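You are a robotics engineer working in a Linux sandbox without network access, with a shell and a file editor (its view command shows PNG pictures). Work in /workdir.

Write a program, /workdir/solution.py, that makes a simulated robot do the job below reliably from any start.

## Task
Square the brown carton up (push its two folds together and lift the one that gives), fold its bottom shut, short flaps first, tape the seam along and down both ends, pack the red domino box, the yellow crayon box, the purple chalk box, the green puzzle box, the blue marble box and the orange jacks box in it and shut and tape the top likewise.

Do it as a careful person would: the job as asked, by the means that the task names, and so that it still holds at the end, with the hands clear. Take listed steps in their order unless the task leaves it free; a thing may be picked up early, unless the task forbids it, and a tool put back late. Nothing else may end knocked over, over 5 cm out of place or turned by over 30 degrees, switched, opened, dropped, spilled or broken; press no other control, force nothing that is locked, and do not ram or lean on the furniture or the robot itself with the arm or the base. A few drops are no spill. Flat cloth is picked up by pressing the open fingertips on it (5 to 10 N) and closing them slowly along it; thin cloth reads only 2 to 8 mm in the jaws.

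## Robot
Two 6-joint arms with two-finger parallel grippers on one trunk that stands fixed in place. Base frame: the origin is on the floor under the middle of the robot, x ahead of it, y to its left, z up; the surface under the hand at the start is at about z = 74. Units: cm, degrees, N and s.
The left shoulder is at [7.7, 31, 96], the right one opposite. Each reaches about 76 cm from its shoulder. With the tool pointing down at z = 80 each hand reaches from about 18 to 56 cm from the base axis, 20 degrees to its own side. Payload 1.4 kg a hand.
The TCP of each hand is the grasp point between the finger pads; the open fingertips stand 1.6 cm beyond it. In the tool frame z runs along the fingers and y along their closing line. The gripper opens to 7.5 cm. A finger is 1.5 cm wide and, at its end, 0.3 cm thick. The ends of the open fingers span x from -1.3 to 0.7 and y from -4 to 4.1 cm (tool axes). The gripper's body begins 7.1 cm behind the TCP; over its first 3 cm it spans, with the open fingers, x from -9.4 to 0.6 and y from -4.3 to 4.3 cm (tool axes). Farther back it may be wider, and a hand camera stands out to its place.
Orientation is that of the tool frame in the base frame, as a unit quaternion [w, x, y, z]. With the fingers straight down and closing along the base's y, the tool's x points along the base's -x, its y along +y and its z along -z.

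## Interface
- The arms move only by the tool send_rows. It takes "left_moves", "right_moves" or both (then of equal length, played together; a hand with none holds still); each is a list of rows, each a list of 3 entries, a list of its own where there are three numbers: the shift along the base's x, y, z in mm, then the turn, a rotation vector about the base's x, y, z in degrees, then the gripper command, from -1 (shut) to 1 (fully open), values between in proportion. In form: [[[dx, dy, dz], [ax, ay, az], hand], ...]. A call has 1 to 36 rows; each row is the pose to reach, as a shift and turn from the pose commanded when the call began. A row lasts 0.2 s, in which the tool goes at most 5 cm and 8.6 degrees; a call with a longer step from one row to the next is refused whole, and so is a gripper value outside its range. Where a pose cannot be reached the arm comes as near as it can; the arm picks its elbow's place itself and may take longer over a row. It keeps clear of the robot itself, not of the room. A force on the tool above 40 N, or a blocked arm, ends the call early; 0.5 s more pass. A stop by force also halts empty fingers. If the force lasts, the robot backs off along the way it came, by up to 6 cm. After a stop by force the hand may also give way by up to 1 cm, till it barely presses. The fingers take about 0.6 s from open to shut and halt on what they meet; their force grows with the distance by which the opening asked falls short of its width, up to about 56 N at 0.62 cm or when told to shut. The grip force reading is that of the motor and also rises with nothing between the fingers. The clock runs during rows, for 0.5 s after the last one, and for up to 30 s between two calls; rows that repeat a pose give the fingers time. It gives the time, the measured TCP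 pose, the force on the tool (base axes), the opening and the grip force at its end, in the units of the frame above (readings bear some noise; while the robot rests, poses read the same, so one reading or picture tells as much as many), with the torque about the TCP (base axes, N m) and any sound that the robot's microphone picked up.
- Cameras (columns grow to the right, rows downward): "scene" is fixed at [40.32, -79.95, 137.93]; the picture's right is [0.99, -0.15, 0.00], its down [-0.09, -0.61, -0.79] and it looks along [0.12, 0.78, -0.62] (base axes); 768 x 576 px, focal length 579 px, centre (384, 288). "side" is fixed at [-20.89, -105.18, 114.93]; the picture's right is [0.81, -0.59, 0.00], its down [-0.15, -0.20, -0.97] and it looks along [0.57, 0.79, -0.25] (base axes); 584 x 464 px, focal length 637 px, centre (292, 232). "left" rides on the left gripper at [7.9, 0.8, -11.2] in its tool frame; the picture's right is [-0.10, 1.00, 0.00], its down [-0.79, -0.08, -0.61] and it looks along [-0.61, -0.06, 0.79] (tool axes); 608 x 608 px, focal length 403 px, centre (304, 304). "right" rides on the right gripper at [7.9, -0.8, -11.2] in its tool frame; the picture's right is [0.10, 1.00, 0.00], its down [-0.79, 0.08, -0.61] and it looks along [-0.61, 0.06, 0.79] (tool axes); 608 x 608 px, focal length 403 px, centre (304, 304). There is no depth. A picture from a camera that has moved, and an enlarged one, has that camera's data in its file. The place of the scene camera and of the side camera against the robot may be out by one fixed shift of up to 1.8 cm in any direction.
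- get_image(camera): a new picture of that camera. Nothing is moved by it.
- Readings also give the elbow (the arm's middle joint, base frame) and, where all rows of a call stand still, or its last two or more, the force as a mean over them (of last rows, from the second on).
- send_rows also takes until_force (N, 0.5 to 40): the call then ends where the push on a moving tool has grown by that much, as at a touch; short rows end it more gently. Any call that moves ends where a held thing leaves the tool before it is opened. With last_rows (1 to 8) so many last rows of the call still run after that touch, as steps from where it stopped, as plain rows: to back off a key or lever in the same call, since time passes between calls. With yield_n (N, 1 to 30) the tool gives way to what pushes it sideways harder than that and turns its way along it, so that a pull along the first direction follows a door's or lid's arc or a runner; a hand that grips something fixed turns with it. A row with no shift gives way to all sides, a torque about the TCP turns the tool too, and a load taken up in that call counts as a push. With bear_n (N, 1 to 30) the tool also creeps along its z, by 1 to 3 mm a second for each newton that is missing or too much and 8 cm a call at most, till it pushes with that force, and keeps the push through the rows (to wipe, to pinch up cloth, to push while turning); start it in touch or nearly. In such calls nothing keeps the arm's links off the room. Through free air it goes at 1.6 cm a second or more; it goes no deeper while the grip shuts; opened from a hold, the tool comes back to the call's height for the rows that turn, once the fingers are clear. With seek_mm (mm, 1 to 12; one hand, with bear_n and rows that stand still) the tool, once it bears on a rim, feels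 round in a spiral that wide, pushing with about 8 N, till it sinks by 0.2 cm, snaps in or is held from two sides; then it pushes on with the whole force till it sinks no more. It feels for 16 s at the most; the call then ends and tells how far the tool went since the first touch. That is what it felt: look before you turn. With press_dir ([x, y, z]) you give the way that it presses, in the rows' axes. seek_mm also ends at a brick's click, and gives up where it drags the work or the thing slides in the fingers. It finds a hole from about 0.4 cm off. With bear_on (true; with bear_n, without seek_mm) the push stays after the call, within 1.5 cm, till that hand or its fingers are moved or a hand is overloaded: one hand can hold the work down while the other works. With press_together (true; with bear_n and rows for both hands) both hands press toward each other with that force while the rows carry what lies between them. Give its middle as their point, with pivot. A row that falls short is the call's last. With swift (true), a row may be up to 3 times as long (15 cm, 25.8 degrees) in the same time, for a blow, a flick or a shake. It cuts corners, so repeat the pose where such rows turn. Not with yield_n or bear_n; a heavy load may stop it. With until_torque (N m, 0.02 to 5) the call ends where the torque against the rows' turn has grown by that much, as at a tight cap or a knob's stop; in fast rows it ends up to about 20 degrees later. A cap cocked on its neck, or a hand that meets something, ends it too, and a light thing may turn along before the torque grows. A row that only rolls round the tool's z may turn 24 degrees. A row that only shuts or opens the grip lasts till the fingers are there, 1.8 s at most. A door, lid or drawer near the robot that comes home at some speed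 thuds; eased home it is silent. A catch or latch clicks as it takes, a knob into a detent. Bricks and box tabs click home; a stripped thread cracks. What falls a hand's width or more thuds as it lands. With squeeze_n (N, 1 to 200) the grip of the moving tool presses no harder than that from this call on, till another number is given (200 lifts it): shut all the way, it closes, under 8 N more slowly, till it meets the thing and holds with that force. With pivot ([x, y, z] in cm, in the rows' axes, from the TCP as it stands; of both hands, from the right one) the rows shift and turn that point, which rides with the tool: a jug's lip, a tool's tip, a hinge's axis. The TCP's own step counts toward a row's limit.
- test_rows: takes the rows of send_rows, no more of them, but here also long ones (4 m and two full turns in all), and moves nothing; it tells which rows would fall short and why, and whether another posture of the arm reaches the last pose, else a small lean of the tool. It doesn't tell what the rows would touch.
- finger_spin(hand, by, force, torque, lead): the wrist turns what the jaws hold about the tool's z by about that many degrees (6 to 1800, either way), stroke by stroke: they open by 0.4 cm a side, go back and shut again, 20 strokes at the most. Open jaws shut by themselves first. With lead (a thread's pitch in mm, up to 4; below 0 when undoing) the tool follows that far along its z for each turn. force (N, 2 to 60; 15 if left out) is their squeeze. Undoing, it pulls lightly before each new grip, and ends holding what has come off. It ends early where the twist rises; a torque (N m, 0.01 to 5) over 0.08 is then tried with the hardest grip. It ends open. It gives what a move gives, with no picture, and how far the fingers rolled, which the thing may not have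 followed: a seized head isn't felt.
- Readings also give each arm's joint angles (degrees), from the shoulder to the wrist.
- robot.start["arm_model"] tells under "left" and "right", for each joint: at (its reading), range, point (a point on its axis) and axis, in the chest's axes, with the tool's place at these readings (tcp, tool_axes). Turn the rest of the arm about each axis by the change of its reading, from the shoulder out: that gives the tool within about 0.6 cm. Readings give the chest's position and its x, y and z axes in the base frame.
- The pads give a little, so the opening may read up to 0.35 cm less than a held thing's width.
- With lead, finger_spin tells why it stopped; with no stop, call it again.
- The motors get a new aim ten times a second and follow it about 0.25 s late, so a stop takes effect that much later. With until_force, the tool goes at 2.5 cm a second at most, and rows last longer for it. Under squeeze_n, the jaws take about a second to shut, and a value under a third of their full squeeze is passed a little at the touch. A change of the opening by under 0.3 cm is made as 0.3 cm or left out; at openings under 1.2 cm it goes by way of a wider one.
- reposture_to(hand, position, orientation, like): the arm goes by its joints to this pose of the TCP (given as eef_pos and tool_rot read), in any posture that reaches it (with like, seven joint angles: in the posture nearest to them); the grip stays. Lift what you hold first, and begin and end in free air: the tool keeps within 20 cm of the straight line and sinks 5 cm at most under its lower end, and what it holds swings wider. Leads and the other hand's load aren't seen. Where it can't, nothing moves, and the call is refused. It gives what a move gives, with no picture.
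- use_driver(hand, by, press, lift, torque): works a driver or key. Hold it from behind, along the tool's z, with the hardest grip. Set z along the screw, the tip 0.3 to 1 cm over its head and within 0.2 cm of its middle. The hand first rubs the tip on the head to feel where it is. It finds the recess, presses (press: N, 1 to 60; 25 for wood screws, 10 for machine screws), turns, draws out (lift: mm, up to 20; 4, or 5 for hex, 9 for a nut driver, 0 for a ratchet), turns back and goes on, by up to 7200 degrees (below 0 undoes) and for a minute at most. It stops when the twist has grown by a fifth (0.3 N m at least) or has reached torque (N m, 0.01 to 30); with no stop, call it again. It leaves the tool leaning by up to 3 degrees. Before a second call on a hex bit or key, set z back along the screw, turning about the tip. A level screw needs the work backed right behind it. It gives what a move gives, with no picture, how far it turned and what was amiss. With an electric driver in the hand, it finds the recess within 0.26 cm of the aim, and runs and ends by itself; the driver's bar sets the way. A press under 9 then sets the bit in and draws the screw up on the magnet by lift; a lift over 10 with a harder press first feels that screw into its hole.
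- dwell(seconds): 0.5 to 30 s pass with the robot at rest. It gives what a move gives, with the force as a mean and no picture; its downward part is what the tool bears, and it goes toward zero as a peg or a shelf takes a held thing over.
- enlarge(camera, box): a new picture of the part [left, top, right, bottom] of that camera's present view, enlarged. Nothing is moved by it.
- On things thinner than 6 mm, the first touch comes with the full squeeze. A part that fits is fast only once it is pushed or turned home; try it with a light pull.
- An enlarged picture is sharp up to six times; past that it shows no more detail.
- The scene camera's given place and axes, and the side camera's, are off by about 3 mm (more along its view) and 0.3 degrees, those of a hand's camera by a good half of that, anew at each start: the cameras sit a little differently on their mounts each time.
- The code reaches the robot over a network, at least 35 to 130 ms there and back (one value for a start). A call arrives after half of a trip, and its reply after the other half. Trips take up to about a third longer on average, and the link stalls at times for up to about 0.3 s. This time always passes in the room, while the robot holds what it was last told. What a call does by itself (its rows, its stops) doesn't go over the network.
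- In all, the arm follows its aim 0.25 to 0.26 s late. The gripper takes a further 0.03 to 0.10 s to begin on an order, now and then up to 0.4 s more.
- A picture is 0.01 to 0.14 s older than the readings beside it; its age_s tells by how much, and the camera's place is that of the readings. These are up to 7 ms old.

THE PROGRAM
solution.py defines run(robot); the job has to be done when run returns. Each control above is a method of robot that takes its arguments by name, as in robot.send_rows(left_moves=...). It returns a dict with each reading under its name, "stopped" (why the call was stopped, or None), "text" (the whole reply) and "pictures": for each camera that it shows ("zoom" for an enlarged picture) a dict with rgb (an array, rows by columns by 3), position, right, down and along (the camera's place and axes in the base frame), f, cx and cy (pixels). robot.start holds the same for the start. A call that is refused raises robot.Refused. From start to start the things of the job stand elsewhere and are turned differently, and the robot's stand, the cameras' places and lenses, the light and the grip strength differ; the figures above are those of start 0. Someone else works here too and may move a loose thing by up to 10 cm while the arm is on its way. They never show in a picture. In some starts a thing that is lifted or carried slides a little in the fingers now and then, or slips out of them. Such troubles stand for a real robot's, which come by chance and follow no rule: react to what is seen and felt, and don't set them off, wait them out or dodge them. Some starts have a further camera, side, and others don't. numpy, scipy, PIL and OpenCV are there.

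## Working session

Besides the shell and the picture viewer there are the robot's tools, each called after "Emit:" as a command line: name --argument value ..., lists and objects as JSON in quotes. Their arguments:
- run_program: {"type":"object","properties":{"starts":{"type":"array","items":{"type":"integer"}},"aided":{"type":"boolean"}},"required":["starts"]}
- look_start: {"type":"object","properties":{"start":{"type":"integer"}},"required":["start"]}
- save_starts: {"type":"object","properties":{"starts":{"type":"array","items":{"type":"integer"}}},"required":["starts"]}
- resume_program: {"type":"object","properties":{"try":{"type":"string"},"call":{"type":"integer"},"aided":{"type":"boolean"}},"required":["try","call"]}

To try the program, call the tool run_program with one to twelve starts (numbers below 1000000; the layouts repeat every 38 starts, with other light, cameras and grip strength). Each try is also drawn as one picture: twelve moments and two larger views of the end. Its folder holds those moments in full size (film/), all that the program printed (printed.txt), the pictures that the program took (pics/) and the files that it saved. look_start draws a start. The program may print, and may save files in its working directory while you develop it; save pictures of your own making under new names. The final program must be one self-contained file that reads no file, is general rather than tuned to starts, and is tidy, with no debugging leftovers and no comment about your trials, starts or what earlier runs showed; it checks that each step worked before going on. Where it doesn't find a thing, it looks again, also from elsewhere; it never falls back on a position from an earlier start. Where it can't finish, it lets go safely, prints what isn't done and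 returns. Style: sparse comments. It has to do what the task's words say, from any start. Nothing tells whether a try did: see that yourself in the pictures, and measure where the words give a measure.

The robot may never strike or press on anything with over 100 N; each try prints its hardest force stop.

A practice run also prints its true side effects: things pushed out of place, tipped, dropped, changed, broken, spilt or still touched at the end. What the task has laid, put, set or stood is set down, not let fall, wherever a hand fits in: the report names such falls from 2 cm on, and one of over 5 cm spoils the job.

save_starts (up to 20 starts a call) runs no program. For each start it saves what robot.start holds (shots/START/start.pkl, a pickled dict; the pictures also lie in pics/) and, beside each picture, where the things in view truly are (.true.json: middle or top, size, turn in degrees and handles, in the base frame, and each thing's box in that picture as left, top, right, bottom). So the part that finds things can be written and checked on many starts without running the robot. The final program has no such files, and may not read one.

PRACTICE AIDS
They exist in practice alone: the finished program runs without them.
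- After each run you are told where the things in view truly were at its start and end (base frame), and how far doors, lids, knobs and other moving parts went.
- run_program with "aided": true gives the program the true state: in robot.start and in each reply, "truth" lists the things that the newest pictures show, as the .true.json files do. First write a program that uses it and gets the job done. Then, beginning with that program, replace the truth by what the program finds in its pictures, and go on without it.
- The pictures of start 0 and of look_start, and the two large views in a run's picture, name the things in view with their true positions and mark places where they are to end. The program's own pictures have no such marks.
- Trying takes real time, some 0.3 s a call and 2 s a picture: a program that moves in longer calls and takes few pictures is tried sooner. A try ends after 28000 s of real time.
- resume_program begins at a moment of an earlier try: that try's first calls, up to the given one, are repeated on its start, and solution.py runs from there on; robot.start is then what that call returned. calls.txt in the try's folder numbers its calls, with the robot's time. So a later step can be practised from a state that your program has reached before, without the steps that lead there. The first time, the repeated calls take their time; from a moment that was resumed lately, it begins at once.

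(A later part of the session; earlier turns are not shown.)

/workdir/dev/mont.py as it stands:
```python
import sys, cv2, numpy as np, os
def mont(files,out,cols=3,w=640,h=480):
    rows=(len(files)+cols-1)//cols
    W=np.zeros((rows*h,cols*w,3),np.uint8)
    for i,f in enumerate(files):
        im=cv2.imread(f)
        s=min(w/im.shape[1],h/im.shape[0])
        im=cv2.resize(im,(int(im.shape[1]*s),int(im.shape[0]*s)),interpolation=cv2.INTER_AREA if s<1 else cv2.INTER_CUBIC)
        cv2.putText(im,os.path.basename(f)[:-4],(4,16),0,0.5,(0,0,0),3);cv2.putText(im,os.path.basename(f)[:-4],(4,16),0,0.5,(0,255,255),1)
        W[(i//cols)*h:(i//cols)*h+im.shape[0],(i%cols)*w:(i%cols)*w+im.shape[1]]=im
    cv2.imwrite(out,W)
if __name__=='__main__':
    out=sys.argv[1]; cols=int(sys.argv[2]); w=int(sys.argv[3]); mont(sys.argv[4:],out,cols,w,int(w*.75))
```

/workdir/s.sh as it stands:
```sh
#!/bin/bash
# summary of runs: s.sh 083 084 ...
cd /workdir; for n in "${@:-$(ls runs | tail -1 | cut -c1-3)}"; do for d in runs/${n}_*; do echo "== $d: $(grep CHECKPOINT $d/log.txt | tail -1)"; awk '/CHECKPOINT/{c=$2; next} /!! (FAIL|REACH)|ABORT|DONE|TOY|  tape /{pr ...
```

Emit:
run_program --starts '[18,24,28,12,29,30,32,33]' --aided true

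```text
start 18: the program ran to its end; ended at 2109 s after 1441 calls; force stops 0; side effects: none; picture: runs/116_start18/film.png
truly, at the start (base frame, cm): brown carton middle [54.0, -15.9, 74.2], turned -116.0 degrees; red domino box middle [36.9, 8.9, 75.7], turned 11.0 degrees; brown carton inside top [50.5, -14.1, 81.8], turned -116.0 degrees; yellow crayon box middle [64.1, 3.6, 75.1], turned -106.0 degrees; purple chalk box middle [70.1, 20.6, 75.3], turned 112.0 degrees; green puzzle box middle [44.7, 19.1, 75.8], turned 168.0 degrees; blue marble box middle [48.8, 10.5, 75.8], turned 167.0 degrees; orange jacks box middle [54.8, 24.7, 75.5], turned 96.0 degrees; brown carton back bottom flap middle [39.8, -25.5, 75.1], turned to 0.0 degrees (shut 90.0, open 0.0); brown carton right bottom flap middle [38.6, -28.9, 74.4], turned to -0.0 degrees (shut 90.0, open 0.0); brown carton front bottom flap middle [46.5, -12.1, 74.2], turned to 0.0 degrees (shut 90.0, open 0.0); brown carton left bottom flap middle [48.4, -9.2, 74.8], turned to 0.0 degrees (shut 90.0, open 0.0); brown carton back wall middle [47.3, -29.3, 75.1], turned to 178.0 degrees (shut 90.0, open 0.0); brown carton right wall middle [45.7, -32.4, 74.4], turned to 2.0 degrees (shut 90.0, open 0.0); brown carton left wall middle [55.6, -12.7, 74.8], turned to 2.0 degrees (shut 90.0, open 0.0); brown carton back top flap middle [54.8, -33.0, 75.1], turned to 0.0 degrees (shut 90.0, open 0.0)
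truly, at the end (base frame, cm): brown carton middle [49.6, -13.1, 78.7], turned -91.0 degrees; red domino box middle [38.6, -17.0, 76.4], turned -92.0 degrees; brown carton inside top [41.9, -12.9, 74.8], turned -91.0 degrees; yellow crayon box middle [45.2, -17.7, 75.8], turned 86.0 degrees; purple chalk box middle [45.0, -8.7, 76.0], turned 89.0 degrees; green puzzle box middle [38.0, -7.9, 76.5], turned -89.0 degrees; blue marble box middle [45.4, -13.5, 78.9], turned -90.0 degrees; orange jacks box middle [38.9, -12.8, 79.7], turned 88.0 degrees; brown carton left top flap middle [41.9, -5.4, 82.9], turned to 90.0 degrees (shut 90.0, open 0.0); brown carton left wall middle [42.1, -1.6, 78.7], turned to 91.2 degrees (shut 90.0, open 0.0); brown carton back top flap middle [38.0, -12.5, 83.3], turned to 90.1 degrees (shut 90.0, open 0.0); brown carton back wall middle [34.2, -12.4, 78.7], turned to 88.8 degrees (shut 90.0, open 0.0); brown carton left bottom flap middle [41.9, -5.4, 74.5], turned to 89.7 degrees (shut 90.0, open 0.0); brown carton front top flap middle [45.7, -13.0, 83.3], turned to 90.3 degrees (shut 90.0, open 0.0); brown carton back bottom flap middle [38.0, -12.5, 74.2], turned to 90.0 degrees (shut 90.0, open 0.0); red tape gun middle [52.5, -53.4, 76.9], turned 26.0 degrees
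truly, parts that move: brown carton back bottom flap turns from 90 (shut) to 0 (open) degrees: 0 at the start, -0.7 to 90.4 on the way, 90 at the end; brown carton right bottom flap turns from 90 (shut) to 0 (open) degrees: -0 at the start, -0 to 122.1 on the way, 89.7 at the end; brown carton front bottom flap turns from 90 (shut) to 0 (open) degrees: 0 at the start, -1.5 to 90.4 on the way, 90 at the end; brown carton left bottom flap turns from 90 (shut) to 0 (open) degrees: 0 at the start, 0 to 121.2 on the way, 89.7 at the end; brown carton back wall turns from 90 (shut) to 0 (open) degrees: 178 at the start, 55.9 to 178 on the way, 88.8 at the end; brown carton right wall turns from 90 (shut) to 0 (open) degrees: 2 at the start, 2 to 135 on the way, 91.2 at the end; brown carton left wall turns from 90 (shut) to 0 (open) degrees: 2 at the start, 2 to 135 on the way, 91.2 at the end; brown carton back top flap turns from 90 (shut) to 0 (open) degrees: 0 at the start, -12.1 to 90.3 on the way, 90.1 at the end

start 24: the program ran to its end; ended at 2711 s after 1813 calls; force stops 1, the hardest at 40 N; side effects: none; picture: runs/116_start24/film.png
truly, at the start (base frame, cm): brown carton middle [51.5, -6.4, 74.2], turned -112.0 degrees; red domino box middle [39.5, 17.5, 75.7], turned -87.0 degrees; brown carton inside top [47.9, -4.9, 81.8], turned -112.0 degrees; yellow crayon box middle [67.3, 12.2, 75.1], turned 81.0 degrees; purple chalk box middle [65.4, 27.3, 75.3], turned -119.0 degrees; green puzzle box middle [49.8, 13.3, 75.8], turned 33.0 degrees; blue marble box middle [48.6, 29.9, 75.8], turned -82.0 degrees; orange jacks box middle [36.3, 29.7, 75.5], turned 143.0 degrees; brown carton back bottom flap middle [38.1, -17.1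, 75.1], turned to 0.0 degrees (shut 90.0, open 0.0); brown carton front bottom flap middle [43.8, -3.2, 74.2], turned to 0.0 degrees (shut 90.0, open 0.0); brown carton right bottom flap middle [37.2, -20.5, 74.4], turned to -0.0 degrees (shut 90.0, open 0.0); brown carton left bottom flap middle [45.5, -0.1, 74.8], turned to 0.0 degrees (shut 90.0, open 0.0); brown carton back wall middle [45.9, -20.3, 75.1], turned to 178.0 degrees (shut 90.0, open 0.0); brown carton right wall middle [44.5, -23.5, 74.4], turned to 2.0 degrees (shut 90.0, open 0.0); brown carton left wall middle [52.9, -3.1, 74.8], turned to 2.0 degrees (shut 90.0, open 0.0); brown carton back top flap middle [53.6, -23.4, 75.1], turned to 0.0 degrees (shut 90.0, open 0.0)
truly, at the end (base frame, cm): brown carton middle [51.6, -12.7, 78.7], turned -94.0 degrees; red domino box middle [40.2, -16.9, 76.4], turned 86.0 degrees; brown carton inside top [43.9, -12.2, 74.8], turned -94.0 degrees; yellow crayon box middle [47.0, -17.4, 75.8], turned -94.0 degrees; purple chalk box middle [47.7, -8.4, 76.1], turned -93.0 degrees; green puzzle box middle [41.1, -7.9, 76.5], turned 88.0 degrees; blue marble box middle [47.7, -13.9, 78.8], turned -90.0 degrees; orange jacks box middle [40.7, -12.7, 79.7], turned 86.0 degrees; brown carton left top flap middle [44.5, -5.2, 82.9], turned to 90.0 degrees (shut 90.0, open 0.0); brown carton left wall middle [44.6, -1.4, 78.7], turned to 87.6 degrees (shut 90.0, open 0.0); brown carton right top flap middle [43.3, -19.9, 82.9], turned to 90.0 degrees (shut 90.0, open 0.0); brown carton right wall middle [43.2, -23.7, 78.7], turned to 87.6 degrees (shut 90.0, open 0.0); brown carton back top flap middle [40.0, -12.6, 83.3], turned to 90.1 degrees (shut 90.0, open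 0.0); brown carton back wall middle [36.2, -12.4, 78.7], turned to 92.4 degrees (shut 90.0, open 0.0); brown carton left bottom flap middle [44.5, -5.2, 74.5], turned to 89.7 degrees (shut 90.0, open 0.0); red tape gun middle [49.0, -46.7, 76.9], turned 8.0 degrees
truly, parts that move: brown carton back bottom flap turns from 90 (shut) to 0 (open) degrees: 0 at the start, -1.5 to 90.4 on the way, 90 at the end; brown carton front bottom flap turns from 90 (shut) to 0 (open) degrees: 0 at the start, -1.5 to 90.3 on the way, 90 at the end; brown carton right bottom flap turns from 90 (shut) to 0 (open) degrees: -0 at the start, -0 to 124.4 on the way, 89.7 at the end; brown carton left bottom flap turns from 90 (shut) to 0 (open) degrees: 0 at the start, 0 to 123.9 on the way, 89.7 at the end; brown carton back wall turns from 90 (shut) to 0 (open) degrees: 178 at the start, 56.8 to 178 on the way, 92.4 at the end; brown carton right wall turns from 90 (shut) to 0 (open) degrees: 2 at the start, 2 to 135 on the way, 87.6 at the end; brown carton left wall turns from 90 (shut) to 0 (open) degrees: 2 at the start, 2 to 135 on the way, 87.6 at the end; brown carton back top flap turns from 90 (shut) to 0 (open) degrees: 0 at the start, -12.1 to 90.3 on the way, 90.1 at the end

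start 28: the program ran to its end; ended at 2449 s after 1570 calls; force stops 0; side effects: none; picture: runs/116_start28/film.png
truly, at the start (base frame, cm): brown carton middle [50.1, -8.5, 74.2], turned -105.0 degrees; red domino box middle [41.0, 20.7, 75.7], turned -34.0 degrees; brown carton inside top [46.2, -7.4, 81.8], turned -105.0 degrees; yellow crayon box middle [51.9, 18.2, 75.1], turned -89.0 degrees; purple chalk box middle [71.6, 28.1, 75.3], turned -96.0 degrees; green puzzle box middle [65.1, 7.8, 75.8], turned -74.0 degrees; blue marble box middle [63.1, 36.7, 75.8], turned 146.0 degrees; orange jacks box middle [51.9, 34.2, 75.5], turned -167.0 degrees; brown carton back bottom flap middle [38.0, -20.7, 75.1], turned to 0.0 degrees (shut 90.0, open 0.0); brown carton front bottom flap middle [42.0, -6.2, 74.2], turned to 0.0 degrees (shut 90.0, open 0.0); brown carton left bottom flap middle [43.3, -3.0, 74.8], turned to 0.0 degrees (shut 90.0, open 0.0); brown carton right bottom flap middle [37.5, -24.2, 74.4], turned to -0.0 degrees (shut 90.0, open 0.0); brown carton back wall middle [46.1, -22.9, 75.1], turned to 178.0 degrees (shut 90.0, open 0.0); brown carton left wall middle [51.0, -5.1, 74.8], turned to 2.0 degrees (shut 90.0, open 0.0); brown carton right wall middle [45.2, -26.3, 74.4], turned to 2.0 degrees (shut 90.0, open 0.0); brown carton back top flap middle [54.2, -25.1, 75.1], turned to 0.0 degrees (shut 90.0, open 0.0)
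truly, at the end (base frame, cm): brown carton middle [53.3, -12.8, 78.7], turned -90.0 degrees; red domino box middle [42.3, -17.2, 76.4], turned -94.0 degrees; brown carton inside top [45.6, -12.7, 74.8], turned -90.0 degrees; yellow crayon box middle [49.0, -17.8, 75.8], turned 84.0 degrees; purple chalk box middle [48.6, -8.7, 76.0], turned -93.0 degrees; green puzzle box middle [41.9, -8.2, 76.6], turned -93.0 degrees; blue marble box middle [49.1, -13.4, 78.9], turned 93.0 degrees; orange jacks box middle [42.8, -13.8, 79.6], turned -86.0 degrees; brown carton right top flap middle [45.7, -19.8, 82.9], turned to 90.0 degrees (shut 90.0, open 0.0); brown carton right wall middle [45.5, -23.6, 78.7], turned to 92.1 degrees (shut 90.0, open 0.0); brown carton back top flap middle [41.7, -12.1, 83.3], turned to 90.1 degrees (shut 90.0, open 0.0); brown carton back wall middle [37.9, -12.1, 78.7], turned to 87.9 degrees (shut 90.0, open 0.0); brown carton front top flap middle [49.4, -12.8, 83.3], turned to 90.3 degrees (shut 90.0, open 0.0); brown carton right bottom flap middle [45.7, -19.8, 74.5], turned to 89.7 degrees (shut 90.0, open 0.0); red tape gun middle [59.2, -42.3, 76.9], turned 22.0 degrees; brown carton back bottom flap middle [41.7, -12.1, 74.2], turned to 90.0 degrees (shut 90.0, open 0.0)
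truly, parts that move: brown carton back bottom flap turns from 90 (shut) to 0 (open) degrees: 0 at the start, -1 to 90.3 on the way, 90 at the end; brown carton front bottom flap turns from 90 (shut) to 0 (open) degrees: 0 at the start, -1.4 to 90.3 on the way, 90 at the end; brown carton left bottom flap turns from 90 (shut) to 0 (open) degrees: 0 at the start, 0 to 131.9 on the way, 89.7 at the end; brown carton right bottom flap turns from 90 (shut) to 0 (open) degrees: -0 at the start, -0 to 126.9 on the way, 89.7 at the end; brown carton back wall turns from 90 (shut) to 0 (open) degrees: 178 at the start, 55.8 to 178 on the way, 87.9 at the end; brown carton left wall turns from 90 (shut) to 0 (open) degrees: 2 at the start, 2 to 135 on the way, 92.1 at the end; brown carton right wall turns from 90 (shut) to 0 (open) degrees: 2 at the start, 2 to 135 on the way, 92.1 at the end; brown carton back top flap turns from 90 (shut) to 0 (open) degrees: 0 at the start, -11.8 to 90.3 on the way, 90.1 at the end

start 12: the program ran to its end; ended at 2543 s after 1637 calls; force stops 0; side effects: none; picture: runs/116_start12/film.png
truly, at the start (base frame, cm): brown carton middle [45.6, -27.3, 74.2], turned -67.0 degrees; red domino box middle [62.1, -11.6, 75.7], turned -122.0 degrees; brown carton inside top [42.0, -28.9, 81.8], turned -67.0 degrees; yellow crayon box middle [55.5, 4.0, 75.1], turned -93.0 degrees; purple chalk box middle [46.5, -4.9, 75.3], turned -59.0 degrees; green puzzle box middle [37.3, 0.5, 75.8], turned -80.0 degrees; blue marble box middle [52.2, 17.6, 75.8], turned -118.0 degrees; orange jacks box middle [69.4, 12.1, 75.5], turned 55.0 degrees; brown carton left bottom flap middle [36.9, -27.3, 74.8], turned to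 0.0 degrees (shut 90.0, open 0.0); brown carton front bottom flap middle [37.9, -30.7, 74.2], turned to 0.0 degrees (shut 90.0, open 0.0); brown carton left wall middle [44.2, -24.1, 74.8], turned to 2.0 degrees (shut 90.0, open 0.0); brown carton back bottom flap middle [43.9, -44.4, 75.1], turned to 0.0 degrees (shut 90.0, open 0.0); brown carton back wall middle [51.6, -41.1, 75.1], turned to 178.0 degrees (shut 90.0, open 0.0); brown carton right bottom flap middle [45.6, -47.5, 74.4], turned to -0.0 degrees (shut 90.0, open 0.0); pink gift tray middle [55.0, 52.8, 76.5], turned -90.0 degrees; brown carton left top flap middle [51.6, -21.0, 74.8], turned to 0.0 degrees (shut 90.0, open 0.0)
truly, at the end (base frame, cm): brown carton middle [51.6, -13.7, 78.7], turned -96.0 degrees; red domino box middle [39.8, -17.1, 76.4], turned 81.0 degrees; brown carton inside top [43.9, -13.0, 74.8], turned -96.0 degrees; yellow crayon box middle [46.9, -18.1, 75.8], turned 82.0 degrees; purple chalk box middle [46.7, -9.0, 76.0], turned -96.0 degrees; green puzzle box middle [40.3, -7.7, 76.5], turned -97.0 degrees; blue marble box middle [47.2, -14.1, 78.9], turned -92.0 degrees; orange jacks box middle [40.7, -12.8, 79.7], turned 85.0 degrees; brown carton left top flap middle [44.6, -5.6, 82.9], turned to 90.0 degrees (shut 90.0, open 0.0); brown carton left wall middle [45.0, -1.8, 78.7], turned to 90.1 degrees (shut 90.0, open 0.0); brown carton back top flap middle [40.1, -12.6, 83.3], turned to 90.1 degrees (shut 90.0, open 0.0); brown carton back wall middle [36.3, -12.2, 78.7], turned to 89.9 degrees (shut 90.0, open 0.0); brown carton left bottom flap middle [44.6, -5.6, 74.5], turned to 89.7 degrees (shut 90.0, open 0.0); brown carton front top flap middle [47.8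, -13.3, 83.3], turned to 90.3 degrees (shut 90.0, open 0.0); brown carton back bottom flap middle [40.1, -12.6, 74.2], turned to 90.0 degrees (shut 90.0, open 0.0); brown carton right top flap middle [43.2, -20.3, 82.9], turned to 90.0 degrees (shut 90.0, open 0.0)
truly, parts that move: brown carton left bottom flap turns from 90 (shut) to 0 (open) degrees: 0 at the start, 0 to 118.9 on the way, 89.7 at the end; brown carton front bottom flap turns from 90 (shut) to 0 (open) degrees: 0 at the start, -1.2 to 90.3 on the way, 90 at the end; brown carton left wall turns from 90 (shut) to 0 (open) degrees: 2 at the start, 2 to 135 on the way, 90.1 at the end; brown carton back bottom flap turns from 90 (shut) to 0 (open) degrees: 0 at the start, -1.1 to 90.3 on the way, 90 at the end; brown carton back wall turns from 90 (shut) to 0 (open) degrees: 178 at the start, 61.5 to 178 on the way, 89.9 at the end; brown carton right bottom flap turns from 90 (shut) to 0 (open) degrees: -0 at the start, -0 to 127.1 on the way, 89.7 at the end; brown carton left top flap turns from 90 (shut) to 0 (open) degrees: 0 at the start, 0 to 124.4 on the way, 90 at the end; brown carton front top flap turns from 90 (shut) to 0 (open) degrees: 0 at the start, -11.4 to 90.4 on the way, 90.3 at the end

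start 29: the program ran to its end; ended at 2496 s after 1618 calls; force stops 0; side effects: none; picture: runs/116_start29/film.png
truly, at the start (base frame, cm): brown carton middle [37.5, -14.9, 74.2], turned -106.0 degrees; red domino box middle [21.9, 5.6, 75.7], turned 97.0 degrees; brown carton inside top [33.7, -13.8, 81.8], turned -106.0 degrees; yellow crayon box middle [43.9, 15.7, 75.1], turned -47.0 degrees; purple chalk box middle [62.1, 5.5, 75.3], turned 147.0 degrees; green puzzle box middle [57.7, 16.4, 75.8], turned 170.0 degrees; blue marble box middle [43.7, 27.6, 75.8], turned -130.0 degrees; orange jacks box middle [33.4, 15.6, 75.5], turned -104.0 degrees; brown carton left bottom flap middle [30.8, -9.3, 74.8], turned to 0.0 degrees (shut 90.0, open 0.0); brown carton front bottom flap middle [29.5, -12.5, 74.2], turned to 0.0 degrees (shut 90.0, open 0.0); brown carton left wall middle [38.5, -11.5, 74.8], turned to 2.0 degrees (shut 90.0, open 0.0); brown carton left top flap middle [46.2, -13.8, 74.8], turned to 0.0 degrees (shut 90.0, open 0.0); brown carton front top flap middle [45.5, -17.3, 74.2], turned to 0.0 degrees (shut 90.0, open 0.0); brown carton back bottom flap middle [25.2, -26.9, 75.1], turned to 0.0 degrees (shut 90.0, open 0.0); brown carton back wall middle [33.3, -29.3, 75.1], turned to 178.0 degrees (shut 90.0, open 0.0); brown carton right bottom flap middle [24.6, -30.4, 74.4], turned to -0.0 degrees (shut 90.0, open 0.0)
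truly, at the end (base frame, cm): brown carton middle [50.5, -13.5, 78.7], turned -93.0 degrees; red domino box middle [39.6, -17.6, 76.4], turned -94.0 degrees; brown carton inside top [42.8, -13.2, 74.8], turned -93.0 degrees; yellow crayon box middle [46.4, -18.2, 75.8], turned 84.0 degrees; purple chalk box middle [46.0, -9.1, 76.0], turned 89.0 degrees; green puzzle box middle [39.4, -8.2, 76.5], turned -93.0 degrees; blue marble box middle [46.5, -14.1, 78.9], turned -87.0 degrees; orange jacks box middle [39.7, -13.4, 79.7], turned -92.0 degrees; brown carton left top flap middle [43.1, -5.7, 82.9], turned to 90.0 degrees (shut 90.0, open 0.0); brown carton left wall middle [43.3, -1.9, 78.7], turned to 90.8 degrees (shut 90.0, open 0.0); brown carton back top flap middle [38.9, -12.8, 83.3], turned to 90.1 degrees (shut 90.0, open 0.0); brown carton back wall middle [35.1, -12.6, 78.7], turned to 89.2 degrees (shut 90.0, open 0.0); brown carton left bottom flap middle [43.1, -5.7, 74.5], turned to 89.7 degrees (shut 90.0, open 0.0); brown carton front top flap middle [46.7, -13.4, 83.3], turned to 90.3 degrees (shut 90.0, open 0.0); brown carton back bottom flap middle [38.9, -12.8, 74.2], turned to 90.0 degrees (shut 90.0, open 0.0); brown carton right top flap middle [42.5, -20.4, 82.9], turned to 90.0 degrees (shut 90.0, open 0.0)
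truly, parts that move: brown carton left bottom flap turns from 90 (shut) to 0 (open) degrees: 0 at the start, 0 to 124 on the way, 89.7 at the end; brown carton front bottom flap turns from 90 (shut) to 0 (open) degrees: 0 at the start, -1.3 to 90.3 on the way, 90 at the end; brown carton left wall turns from 90 (shut) to 0 (open) degrees: 2 at the start, 2 to 135 on the way, 90.8 at the end; brown carton left top flap turns from 90 (shut) to 0 (open) degrees: 0 at the start, 0 to 125.8 on the way, 90 at the end; brown carton front top flap turns from 90 (shut) to 0 (open) degrees: 0 at the start, -11.7 to 90.4 on the way, 90.3 at the end; brown carton back bottom flap turns from 90 (shut) to 0 (open) degrees: 0 at the start, -1.1 to 90.3 on the way, 90 at the end; brown carton back wall turns from 90 (shut) to 0 (open) degrees: 178 at the start, 50.3 to 178 on the way, 89.2 at the end; brown carton right bottom flap turns from 90 (shut) to 0 (open) degrees: -0 at the start, -0 to 124.9 on the way, 89.7 at the end

start 30: the program ran to its end; ended at 2225 s after 1406 calls; force stops 0; side effects: none; picture: runs/116_start30/film.png
truly, at the start (base frame, cm): brown carton middle [38.4, -3.7, 74.2], turned -40.0 degrees; red domino box middle [32.3, 16.1, 75.7], turned 139.0 degrees; brown carton inside top [35.9, -6.7, 81.8], turned -40.0 degrees; yellow crayon box middle [44.8, 14.4, 75.1], turned -30.0 degrees; purple chalk box middle [59.6, 14.4, 75.3], turned 128.0 degrees; green puzzle box middle [58.0, 36.7, 75.8], turned 145.0 degrees; blue marble box middle [43.3, 25.3, 75.8], turned -179.0 degrees; orange jacks box middle [65.6, 24.6, 75.5], turned 62.0 degrees; brown carton left bottom flap middle [30.6, -7.6, 74.8], turned to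 0.0 degrees (shut 90.0, open 0.0); brown carton front bottom flap middle [33.1, -10.1, 74.2], turned to 0.0 degrees (shut 90.0, open 0.0); brown carton left wall middle [35.7, -1.4, 74.8], turned to 2.0 degrees (shut 90.0, open 0.0); brown carton left top flap middle [40.8, 4.7, 74.8], turned to 0.0 degrees (shut 90.0, open 0.0); brown carton front top flap middle [43.8, 2.8, 74.2], turned to 0.0 degrees (shut 90.0, open 0.0); brown carton back bottom flap middle [44.7, -19.7, 75.1], turned to 0.0 degrees (shut 90.0, open 0.0); brown carton back wall middle [50.0, -13.2, 75.1], turned to 178.0 degrees (shut 90.0, open 0.0); brown carton back top flap middle [55.3, -6.8, 75.1], turned to 0.0 degrees (shut 90.0, open 0.0)
truly, at the end (base frame, cm): brown carton middle [51.1, -12.9, 78.7], turned -90.0 degrees; red domino box middle [39.9, -17.7, 76.4], turned -91.0 degrees; brown carton inside top [43.5, -12.9, 74.8], turned -90.0 degrees; yellow crayon box middle [46.9, -17.8, 75.8], turned 88.0 degrees; purple chalk box middle [46.1, -8.8, 76.0], turned 91.0 degrees; green puzzle box middle [39.6, -8.1, 76.5], turned -91.0 degrees; blue marble box middle [47.1, -13.5, 78.9], turned -87.0 degrees; orange jacks box middle [40.2, -13.2, 79.7], turned 90.0 degrees; brown carton left top flap middle [43.4, -5.4, 82.9], turned to 90.0 degrees (shut 90.0, open 0.0); brown carton left wall middle [43.5, -1.6, 78.7], turned to 90.5 degrees (shut 90.0, open 0.0); brown carton back top flap middle [39.6, -12.7, 83.3], turned to 90.1 degrees (shut 90.0, open 0.0); brown carton left bottom flap middle [43.4, -5.4, 74.5], turned to 89.7 degrees (shut 90.0, open 0.0); brown carton back wall middle [35.8, -12.7, 78.7], turned to 89.5 degrees (shut 90.0, open 0.0); brown carton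 front top flap middle [47.3, -12.9, 83.3], turned to 90.3 degrees (shut 90.0, open 0.0); red tape gun middle [42.3, -52.3, 76.9], turned 13.0 degrees; brown carton back bottom flap middle [39.6, -12.7, 74.2], turned to 90.0 degrees (shut 90.0, open 0.0)
truly, parts that move: brown carton left bottom flap turns from 90 (shut) to 0 (open) degrees: 0 at the start, 0 to 121.5 on the way, 89.7 at the end; brown carton front bottom flap turns from 90 (shut) to 0 (open) degrees: 0 at the start, -1.4 to 90.4 on the way, 90 at the end; brown carton left wall turns from 90 (shut) to 0 (open) degrees: 2 at the start, 2 to 135 on the way, 90.5 at the end; brown carton left top flap turns from 90 (shut) to 0 (open) degrees: 0 at the start, 0 to 125.3 on the way, 90 at the end; brown carton front top flap turns from 90 (shut) to 0 (open) degrees: 0 at the start, -11.8 to 90.4 on the way, 90.3 at the end; brown carton back bottom flap turns from 90 (shut) to 0 (open) degrees: 0 at the start, -0.7 to 90.3 on the way, 90 at the end; brown carton back wall turns from 90 (shut) to 0 (open) degrees: 178 at the start, 45 to 178 on the way, 89.5 at the end; brown carton back top flap turns from 90 (shut) to 0 (open) degrees: 0 at the start, -11.3 to 90.3 on the way, 90.1 at the end

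start 32: the program ran to its end; ended at 1621 s after 930 calls; force stops 0; side effects: none; picture: runs/116_start32/film.png
truly, at the start (base frame, cm): brown carton middle [42.2, -19.6, 74.2], turned 3.0 degrees; red domino box middle [34.8, 7.6, 75.7], turned -53.0 degrees; brown carton inside top [42.4, -23.5, 81.8], turned 3.0 degrees; yellow crayon box middle [51.7, 6.2, 75.1], turned 123.0 degrees; purple chalk box middle [63.7, -0.3, 75.3], turned -178.0 degrees; green puzzle box middle [63.2, 11.6, 75.8], turned 89.0 degrees; blue marble box middle [42.3, 24.3, 75.8], turned 13.0 degrees; orange jacks box middle [66.2, 25.5, 75.5], turned 32.0 degrees; brown carton left wall middle [38.7, -19.7, 74.8], turned to 2.0 degrees (shut 90.0, open 0.0); brown carton left top flap middle [38.3, -11.7, 74.8], turned to 0.0 degrees (shut 90.0, open 0.0); brown carton left bottom flap middle [39.1, -27.7, 74.8], turned to 0.0 degrees (shut 90.0, open 0.0); brown carton front top flap middle [41.8, -11.2, 74.2], turned to 0.0 degrees (shut 90.0, open 0.0); brown carton front bottom flap middle [42.6, -27.9, 74.2], turned to 0.0 degrees (shut 90.0, open 0.0); brown carton back wall middle [57.2, -18.9, 75.1], turned to 178.0 degrees (shut 90.0, open 0.0); brown carton back top flap middle [56.8, -10.5, 75.1], turned to 0.0 degrees (shut 90.0, open 0.0); brown carton back bottom flap middle [57.6, -27.3, 75.1], turned to 0.0 degrees (shut 90.0, open 0.0)
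truly, at the end (base frame, cm): brown carton middle [42.2, -19.6, 74.2], turned 3.0 degrees; red domino box middle [34.8, 7.6, 75.7], turned -53.0 degrees; brown carton inside top [42.4, -23.5, 81.8], turned 3.0 degrees; yellow crayon box middle [51.7, 6.2, 75.1], turned 123.0 degrees; purple chalk box middle [63.7, -0.3, 75.3], turned -178.0 degrees; green puzzle box middle [63.2, 11.6, 75.8], turned 89.0 degrees; blue marble box middle [42.3, 24.3, 75.8], turned 13.0 degrees; orange jacks box middle [66.2, 25.5, 75.5], turned 32.0 degrees; brown carton left top flap middle [38.3, -11.7, 74.8], turned to 0.0 degrees (shut 90.0, open 0.0); brown carton left wall middle [38.7, -19.7, 74.8], turned to 2.0 degrees (shut 90.0, open 0.0); brown carton front top flap middle [41.8, -11.2, 74.2], turned to 0.0 degrees (shut 90.0, open 0.0); brown carton left bottom flap middle [39.1, -27.7, 74.8], turned to 0.0 degrees (shut 90.0, open 0.0); brown carton front bottom flap middle [42.6, -27.9, 74.2], turned to 0.0 degrees (shut 90.0, open 0.0); pink gift tray middle [50.0, 62.8, 76.5], turned -90.0 degrees; brown carton back top flap middle [56.8, -10.5, 75.1], turned to 0.0 degrees (shut 90.0, open 0.0); brown carton back wall middle [57.2, -18.9, 75.1], turned to 178.0 degrees (shut 90.0, open 0.0)
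truly, parts that move: brown carton left wall turns from 90 (shut) to 0 (open) degrees: 2 at the start, 2 to 2 on the way, 2 at the end; brown carton left top flap turns from 90 (shut) to 0 (open) degrees: 0 at the start, 0 to 0 on the way, 0 at the end; brown carton left bottom flap turns from 90 (shut) to 0 (open) degrees: 0 at the start, 0 to 0 on the way, 0 at the end; brown carton front top flap turns from 90 (shut) to 0 (open) degrees: 0 at the start, 0 to 0 on the way, 0 at the end; brown carton front bottom flap turns from 90 (shut) to 0 (open) degrees: 0 at the start, 0 to 0 on the way, 0 at the end; brown carton back wall turns from 90 (shut) to 0 (open) degrees: 178 at the start, 178 to 178 on the way, 178 at the end; brown carton back top flap turns from 90 (shut) to 0 (open) degrees: 0 at the start, 0 to 0 on the way, 0 at the end; brown carton back bottom flap turns from 90 (shut) to 0 (open) degrees: 0 at the start, 0 to 0 on the way, 0 at the end

start 33: the program ran to its end; ended at 2163 s after 1424 calls; force stops 0; side effects: none; picture: runs/116_start33/film.png
truly, at the start (base frame, cm): brown carton middle [41.8, -28.6, 74.2], turned -60.0 degrees; red domino box middle [44.7, 4.5, 75.7], turned -100.0 degrees; brown carton inside top [38.3, -30.5, 81.8], turned -60.0 degrees; yellow crayon box middle [73.3, 3.1, 75.1], turned 129.0 degrees; purple chalk box middle [62.6, -22.1, 75.3], turned -111.0 degrees; green puzzle box middle [40.2, -7.3, 75.8], turned -25.0 degrees; blue marble box middle [61.0, 13.6, 75.8], turned -173.0 degrees; orange jacks box middle [59.2, -6.2, 75.5], turned 59.0 degrees; brown carton left bottom flap middle [33.1, -29.5, 74.8], turned to 0.0 degrees (shut 90.0, open 0.0); brown carton left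 wall middle [40.0, -25.5, 74.8], turned to 2.0 degrees (shut 90.0, open 0.0); brown carton front bottom flap middle [34.5, -32.7, 74.2], turned to 0.0 degrees (shut 90.0, open 0.0); brown carton left top flap middle [47.0, -21.6, 74.8], turned to 0.0 degrees (shut 90.0, open 0.0); brown carton front top flap middle [49.0, -24.4, 74.2], turned to 0.0 degrees (shut 90.0, open 0.0); pink gift tray middle [50.0, 52.8, 76.5], turned -90.0 degrees; brown carton back bottom flap middle [41.9, -45.7, 75.1], turned to 0.0 degrees (shut 90.0, open 0.0); brown carton back wall middle [49.2, -41.6, 75.1], turned to 178.0 degrees (shut 90.0, open 0.0)
truly, at the end (base frame, cm): brown carton middle [51.7, -12.9, 78.7], turned -90.0 degrees; red domino box middle [40.6, -17.3, 76.4], turned 89.0 degrees; brown carton inside top [44.1, -12.9, 74.8], turned -90.0 degrees; yellow crayon box middle [47.6, -17.6, 75.8], turned 88.0 degrees; purple chalk box middle [46.6, -8.6, 76.0], turned -91.0 degrees; green puzzle box middle [40.2, -8.0, 76.5], turned 91.0 degrees; blue marble box middle [47.5, -13.5, 78.9], turned -86.0 degrees; orange jacks box middle [40.7, -12.9, 79.7], turned 90.0 degrees; red tape gun middle [62.0, -68.6, 76.9], turned -9.0 degrees; pink gift tray middle [50.0, 52.8, 76.5], turned -90.0 degrees
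truly, parts that move: brown carton left bottom flap turns from 90 (shut) to 0 (open) degrees: 0 at the start, 0 to 116.5 on the way, 89.7 at the end; brown carton left wall turns from 90 (shut) to 0 (open) degrees: 2 at the start, 2 to 135 on the way, 91.2 at the end; brown carton front bottom flap turns from 90 (shut) to 0 (open) degrees: 0 at the start, -1.5 to 90.3 on the way, 90 at the end; brown carton left top flap turns from 90 (shut) to 0 (open) degrees: 0 at the start, 0 to 124.2 on the way, 90 at the end; brown carton front top flap turns from 90 (shut) to 0 (open) degrees: 0 at the start, -1.2 to 90.4 on the way, 90.3 at the end; brown carton back bottom flap turns from 90 (shut) to 0 (open) degrees: 0 at the start, -0.8 to 90.3 on the way, 90 at the end; brown carton back wall turns from 90 (shut) to 0 (open) degrees: 178 at the start, 55.3 to 178 on the way, 88.8 at the end; brown carton right bottom flap turns from 90 (shut) to 0 (open) degrees: -0 at the start, -0 to 127.1 on the way, 89.7 at the end
```

```bash
cd /workdir; EX='TOY\|  tape ' ./s.sh 116; cut -c1-220 runs/116_start32/log.txt | head -30
```

```text
== runs/116_start12: CHECKPOINT end call 1629 t 2527.6 real 2309
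  [end]DONE
== runs/116_start18: CHECKPOINT end call 1435 t 2097.4 real 1981
  [red]  !! FAIL take:1296>plan:1348 the yellow has moved
  [end]DONE
== runs/116_start24: CHECKPOINT end call 1807 t 2700.2 real 2725
  [stand]  !! FAIL fold_and_tape:2368>fold_near_flap:2303 stopped in row 3 (left hand): the force on the tool passed its limit at 40 N (the readings are from 
  [stand]  !! FAIL fold_and_tape:2370>tape_half:2345 the tape does not stick
  [orange]  !! FAIL strip:1806>travel:907 stopped in row 6 (right hand): the held thing left the tool; the commanded pose is now the measured 
  [end]DONE
== runs/116_start28: CHECKPOINT end call 1564 t 2433.8 real 2206
  [yellow]  !! FAIL pack:2458>take:1325 the purple cannot be gripped
  [purple]  !! FAIL take:1296>plan:2445 the green box has moved
  [end]DONE
== runs/116_start29: CHECKPOINT end call 1611 t 2483.6 real 2247
  [stand]  !! FAIL strip:1807>see_gun_held:1772 the tape gun is not to be seen in the hand
  [turned]  !! FAIL pick_gun:1745>take:1320 stopped in row 6 (right hand): the held thing left the tool; the commanded pose is now the measured 
  [purple]  !! FAIL put:1357>travel:907 stopped in row 21 (left hand): the held thing left the tool; the commanded pose is now the measured 
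  [purple]  !! FAIL take:1296>plan:1348 the green has moved
  [end]DONE
== runs/116_start30: CHECKPOINT end call 1400 t 2212.8 real 2138
  [end]DONE
== runs/116_start32: 
  []  !! FAIL g:2726>calibrate:1214 the cameras and the arms do not agree
  []  !! FAIL g:2726>calibrate:1214 the cameras and the arms do not agree
  []  !! FAIL g:2726>calibrate:1214 the cameras and the arms do not agree
  []  !! FAIL g:2726>calibrate:1214 the cameras and the arms do not agree
  []  !! FAIL g:2726>calibrate:1214 the cameras and the arms do not agree
  []ABORT Failure('the cameras and the arms do not agree') [('main', 2746), ('_persisting', 2732), ('persist', 2499), ('g', 2726), ('calibrate', 1214)]
== runs/116_start33: CHECKPOINT end call 1418 t 2149.6 real 1974
  [end]DONE
  found carton 0 (50.0,-19.1,0) None
  cal llllllllrrrrrrr [2 1 2 2 2 7 1 2 2 2 4 2 7 4 2] (49.9,-19.1,2) [-0.8 -0.1 -0.1  0.5 -1.4  1. ] [-0.7  0.1  0.1 -0.8 -2.2 -0.9]
  found carton 0 (49.8,-19.2,2) None
  cal llllllllrrrrrrrr [1 1 2 1 1 1 3 1 2 2 2 3 2 2 2 3] (49.9,-19.1,3) [-0.6 -0.1  0.2 -0.3 -1.2  1.8] [-0.7 -0.4  0.7 -1.2 -2.5 -1.6]
  found carton 0 (50.0,-19.1,3) None
  cal llllllllrrrrrrrr [1 1 1 2 1 1 2 2 2 2 2 5 2 4 3 3] (50.0,-19.1,3) [-0.9  0.1  0.1 -0.  -1.4  1.3] [-0.8 -0.3  0.6 -1.3 -2.4 -1.6]
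  !! FAIL g:2726>calibrate:1214 the cameras and the arms do not agree
  found carton 0 (49.9,-19.1,2) None
  cal llllllllrrrrrrrr [1 1 1 2 1 1 2 2 2 2 4 1 2 3 3 4] (50.0,-19.1,3) [-0.9  0.1  0.1 -0.1 -1.5  1.2] [-0.9 -0.2  0.6 -1.3 -2.5 -1.6]
  found carton 0 (50.0,-19.1,3) None
  cal llllllllrrrrrrrr [1 1 1 2 1 1 2 2 2 2 4 1 2 3 3 4] (50.0,-19.1,3) [-0.9  0.1  0.1 -0.1 -1.5  1.2] [-0.9 -0.2  0.6 -1.3 -2.5 -1.6]
  found carton 0 (49.9,-19.1,3) None
  cal llllllllrrrrrrrr [1 1 1 2 1 1 2 2 2 2 4 1 2 3 3 4] (50.0,-19.1,3) [-0.9  0.2  0.  -0.  -1.5  1.2] [-0.9 -0.2  0.6 -1.3 -2.5 -1.6]
  !! FAIL g:2726>calibrate:1214 the cameras and the arms do not agree
  found carton 0 (49.9,-19.1,2) None
  cal llllllllrrrrrrrr [1 1 1 1 1 1 1 3 2 2 4 1 2 3 3 4] (50.0,-19.1,3) [-0.8  0.   0.2 -0.2 -1.3  1.6] [-0.8 -0.2  0.7 -1.3 -2.5 -1.6]
  found carton 0 (49.9,-19.1,3) None
  cal llllllllrrrrrrrr [1 1 1 2 1 1 2 2 2 2 2 4 2 2 2 3] (49.9,-19.2,3) [-0.9  0.1  0.1 -0.1 -1.4  1.3] [-0.9 -0.4  0.7 -1.1 -2.5 -1.7]
  found carton 0 (49.9,-19.1,3) None
  cal llllllllrrrrrrrr [1 1 1 2 1 1 2 2 2 2 2 4 2 2 2 3] (49.9,-19.2,3) [-0.9  0.1  0.1 -0.  -1.5  1.3] [-0.9 -0.4  0.5 -0.9 -2.5 -1.7]
  !! FAIL g:2726>calibrate:1214 the cameras and the arms do not agree
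  found carton 0 (49.9,-19.1,3) None
  cal llllllllrrrrrrrr [1 1 2 1 1 1 1 1 2 2 2 4 2 2 2 3] (49.9,-19.1,3) [-0.7 -0.2  0.3 -0.1 -1.4  1.5] [-0.7 -0.4  0.7 -1.2 -2.5 -1.7]
  found carton 0 (49.9,-19.4,3) None
  cal llllllllrrrrrrrr [1 1 1 1 1 1 3 2 2 2 5 1 2 2 2 3] (49.9,-19.1,3) [-0.8 -0.3 -0.1  0.3 -1.4  1.6] [-0.7 -0.4  0.5 -1.  -2.5 -1.7]
  found carton 0 (49.9,-19.2,3) None
  cal llllllllrrrrrrrr [1 2 1 2 1 6 3 2 2 2 2 4 2 2 2 3] (49.9,-19.1,2) [-1.2  0.2 -0.5  0.9 -1.6  0.5] [-1.2 -0.4  0.7 -1.2 -2.5 -1.7]
  !! FAIL g:2726>calibrate:1214 the cameras and the arms do not agree
  found carton 0 (49.9,-19.1,2) None
  cal llllllllrrrrrrrr [1 1 2 1 1 2 1 1 2 2 4 1 2 2 2 4] (49.9,-19.1,3) [-0.8 -0.1  0.3 -0.1 -1.4  1.5] [-0.8 -0.5  0.6 -1.  -2.5 -1.7]
```

```bash
cd /workdir; cat src2/e_cal.py; ls runs/116_start32/*scene.png | head -8; python3 dev/mont.py pics/a.png 3 520 $(ls runs/116_start32/*scene.png | head -6)
```

```text
# ---------------------------------------------------------------- calibration

FLAT = carton(0, wall=2)
ARM_DOUBT = vec(0.6, 0.6, 0.6, 2.5, 2.5, 2.5, 0.9, 0.9, 0.9, 0.15, 0.15, 0.15, 0.2, 0.2, 0.2)
SCENE_DOUBT = vec(1.0, 1.0, 1.0, 0.3, 0.3, 0.3)


def difference(A, B):
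    D = inv(A) @ B
    return np.concatenate([D[:3, 3], to_rotvec(D[:3, :3])])


def resect(view, shape, T, swing):
    """Fits the view's camera to a thing at T. Returns the fit's covariance, or None if the thing isn't there."""
    sight = T[:3, 3] - view.T[:3, 3]
    grid = np.radians(np.arange(-swing, swing + 0.1)) * np.linalg.norm(sight)
    shifts = (grid[:, None, None] * view.T[:3, 0] + grid[:, None] * view.T[:3, 1]).reshape(-1, 3)
    rolls = np.arange(-(swing // 2), swing // 2 + 1) * 2.0
    scores = np.array([view.agreement(shape, turned(T, rot(sight, r), T[:3, 3]), shifts, 0.8)[0] for r in rolls])
    i, k = np.unravel_index(scores.argmax(), scores.shape)
    R = from_rotvec(np.degrees(np.cross(unit(sight), unit(sight + shifts[k])))) @ rot(sight, rolls[i])
    start, x = pose(view.T[:3, 3], R.T @ view.T[:3, :3]), np.zeros(6)
    scale = np.linalg.norm(sight) / view.f
    for reach in (1.2, 0.8, 0.5, 0.3, 0.2, 0.15):
        view.T = nudged(start, x)
        p, at, normal, count = view.edges(shape, T, reach)

        def misses(x):
            return ((view.project(apply(T, p), nudged(start, x)) - at) * normal).sum(1) * scale

        x, H = robust_fit(misses, x, reach / 2.5, vec(5, 5, 5, 30, 30, 30))
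    view.T = nudged(start, x)
    good = (np.abs(misses(x)) < 0.1).sum()
    return 0.15 ** 2 * np.linalg.inv(H) if good > max(45, 0.5 * count) else None


def viewpoints(bot, hand, target, count):
    """Poses from which the hand sees the target, with joint angles as unlike as can be."""
    arm, random, found = bot.arm[hand], np.random.default_rng(0), []
    for tried in range(5000):
        eye = target + random.uniform((-28, -28, 24), (14, 28, 44))
        T = watching(target, eye, random.normal(size=3))
        q, margin = arm.ik(T)
        if margin > 10 and abs(q[4] - 90) < 60 and arm.balls(q)[:, 2].min() > TABLE + 12 and T[0, 3] < 58:
            if arm.chain(q)[3][0] > 20 and bot.room(hand, q) > (6 if tried < 1500 else 3.5):
                found.append(q)
        if len(found) >= (90 if tried < 1500 else 25):
            break
    if len(found) < count:
        raise Failure(f"the {hand} hand cannot get a look at the carton")
    found = np.array(found)
    chosen = [found[found[:, 5].argmin()]]
    while len(chosen) < count:
        apart = np.linalg.norm((found[:, None] - chosen) * (1.5, 1, 1, 1, 1, 0.6), axis=2).min(1)
        chosen.append(found[apart.argmax()])
    return [arm.fk(q) for q in sorted(chosen, key=lambda q: q[5])]


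def adjust(bot, fits, T):
    """Finds the errors of arms and cameras from views fitted to a thing at T; gives its pose and the views' misfits."""
    slack = {True: vec(0.1, 0.1, 0.1, 0.16, 0.16, 0.16), False: vec(0.05, 0.05, 0.05, 0.02, 0.02, 0.02)}
    weights = [np.linalg.inv(np.linalg.cholesky(cov + np.diag(slack[v.camera in HANDS] ** 2))) for v, cov in fits]
    doubt = np.concatenate([(5, 5, 10), SCENE_DOUBT, ARM_DOUBT, ARM_DOUBT])

    def misfits(x):
        bot.scene_error = x[3:9]
        for arm, part in zip(bot.arm.values(), x[9:].reshape(2, -1)):
            arm.offset, arm.shift, arm.mount = np.split(part, (6, 9))
        moved = T @ inv(slid(T, x))
        return np.array([w @ difference(v.T, moved @ bot.lens(v)) for (v, _), w in zip(fits, weights)])

    x = least_squares(lambda x: np.concatenate([misfits(x).ravel(), x / doubt]), 0 * doubt, x_scale=doubt,
                      loss="soft_l1", f_scale=2.0, max_nfev=25).x
    return slid(T, x), np.linalg.norm(misfits(x), axis=1)
runs/116_start32/s001_search_scene.png
runs/116_start32/s002_search_scene.png
runs/116_start32/s005_calibrate_scene.png
runs/116_start32/s006_calibrate_scene.png
runs/116_start32/s023_calibrate_scene.png
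runs/116_start32/s024_search_scene.png
runs/116_start32/s025_search_scene.png
runs/116_start32/s027_calibrate_scene.png
```

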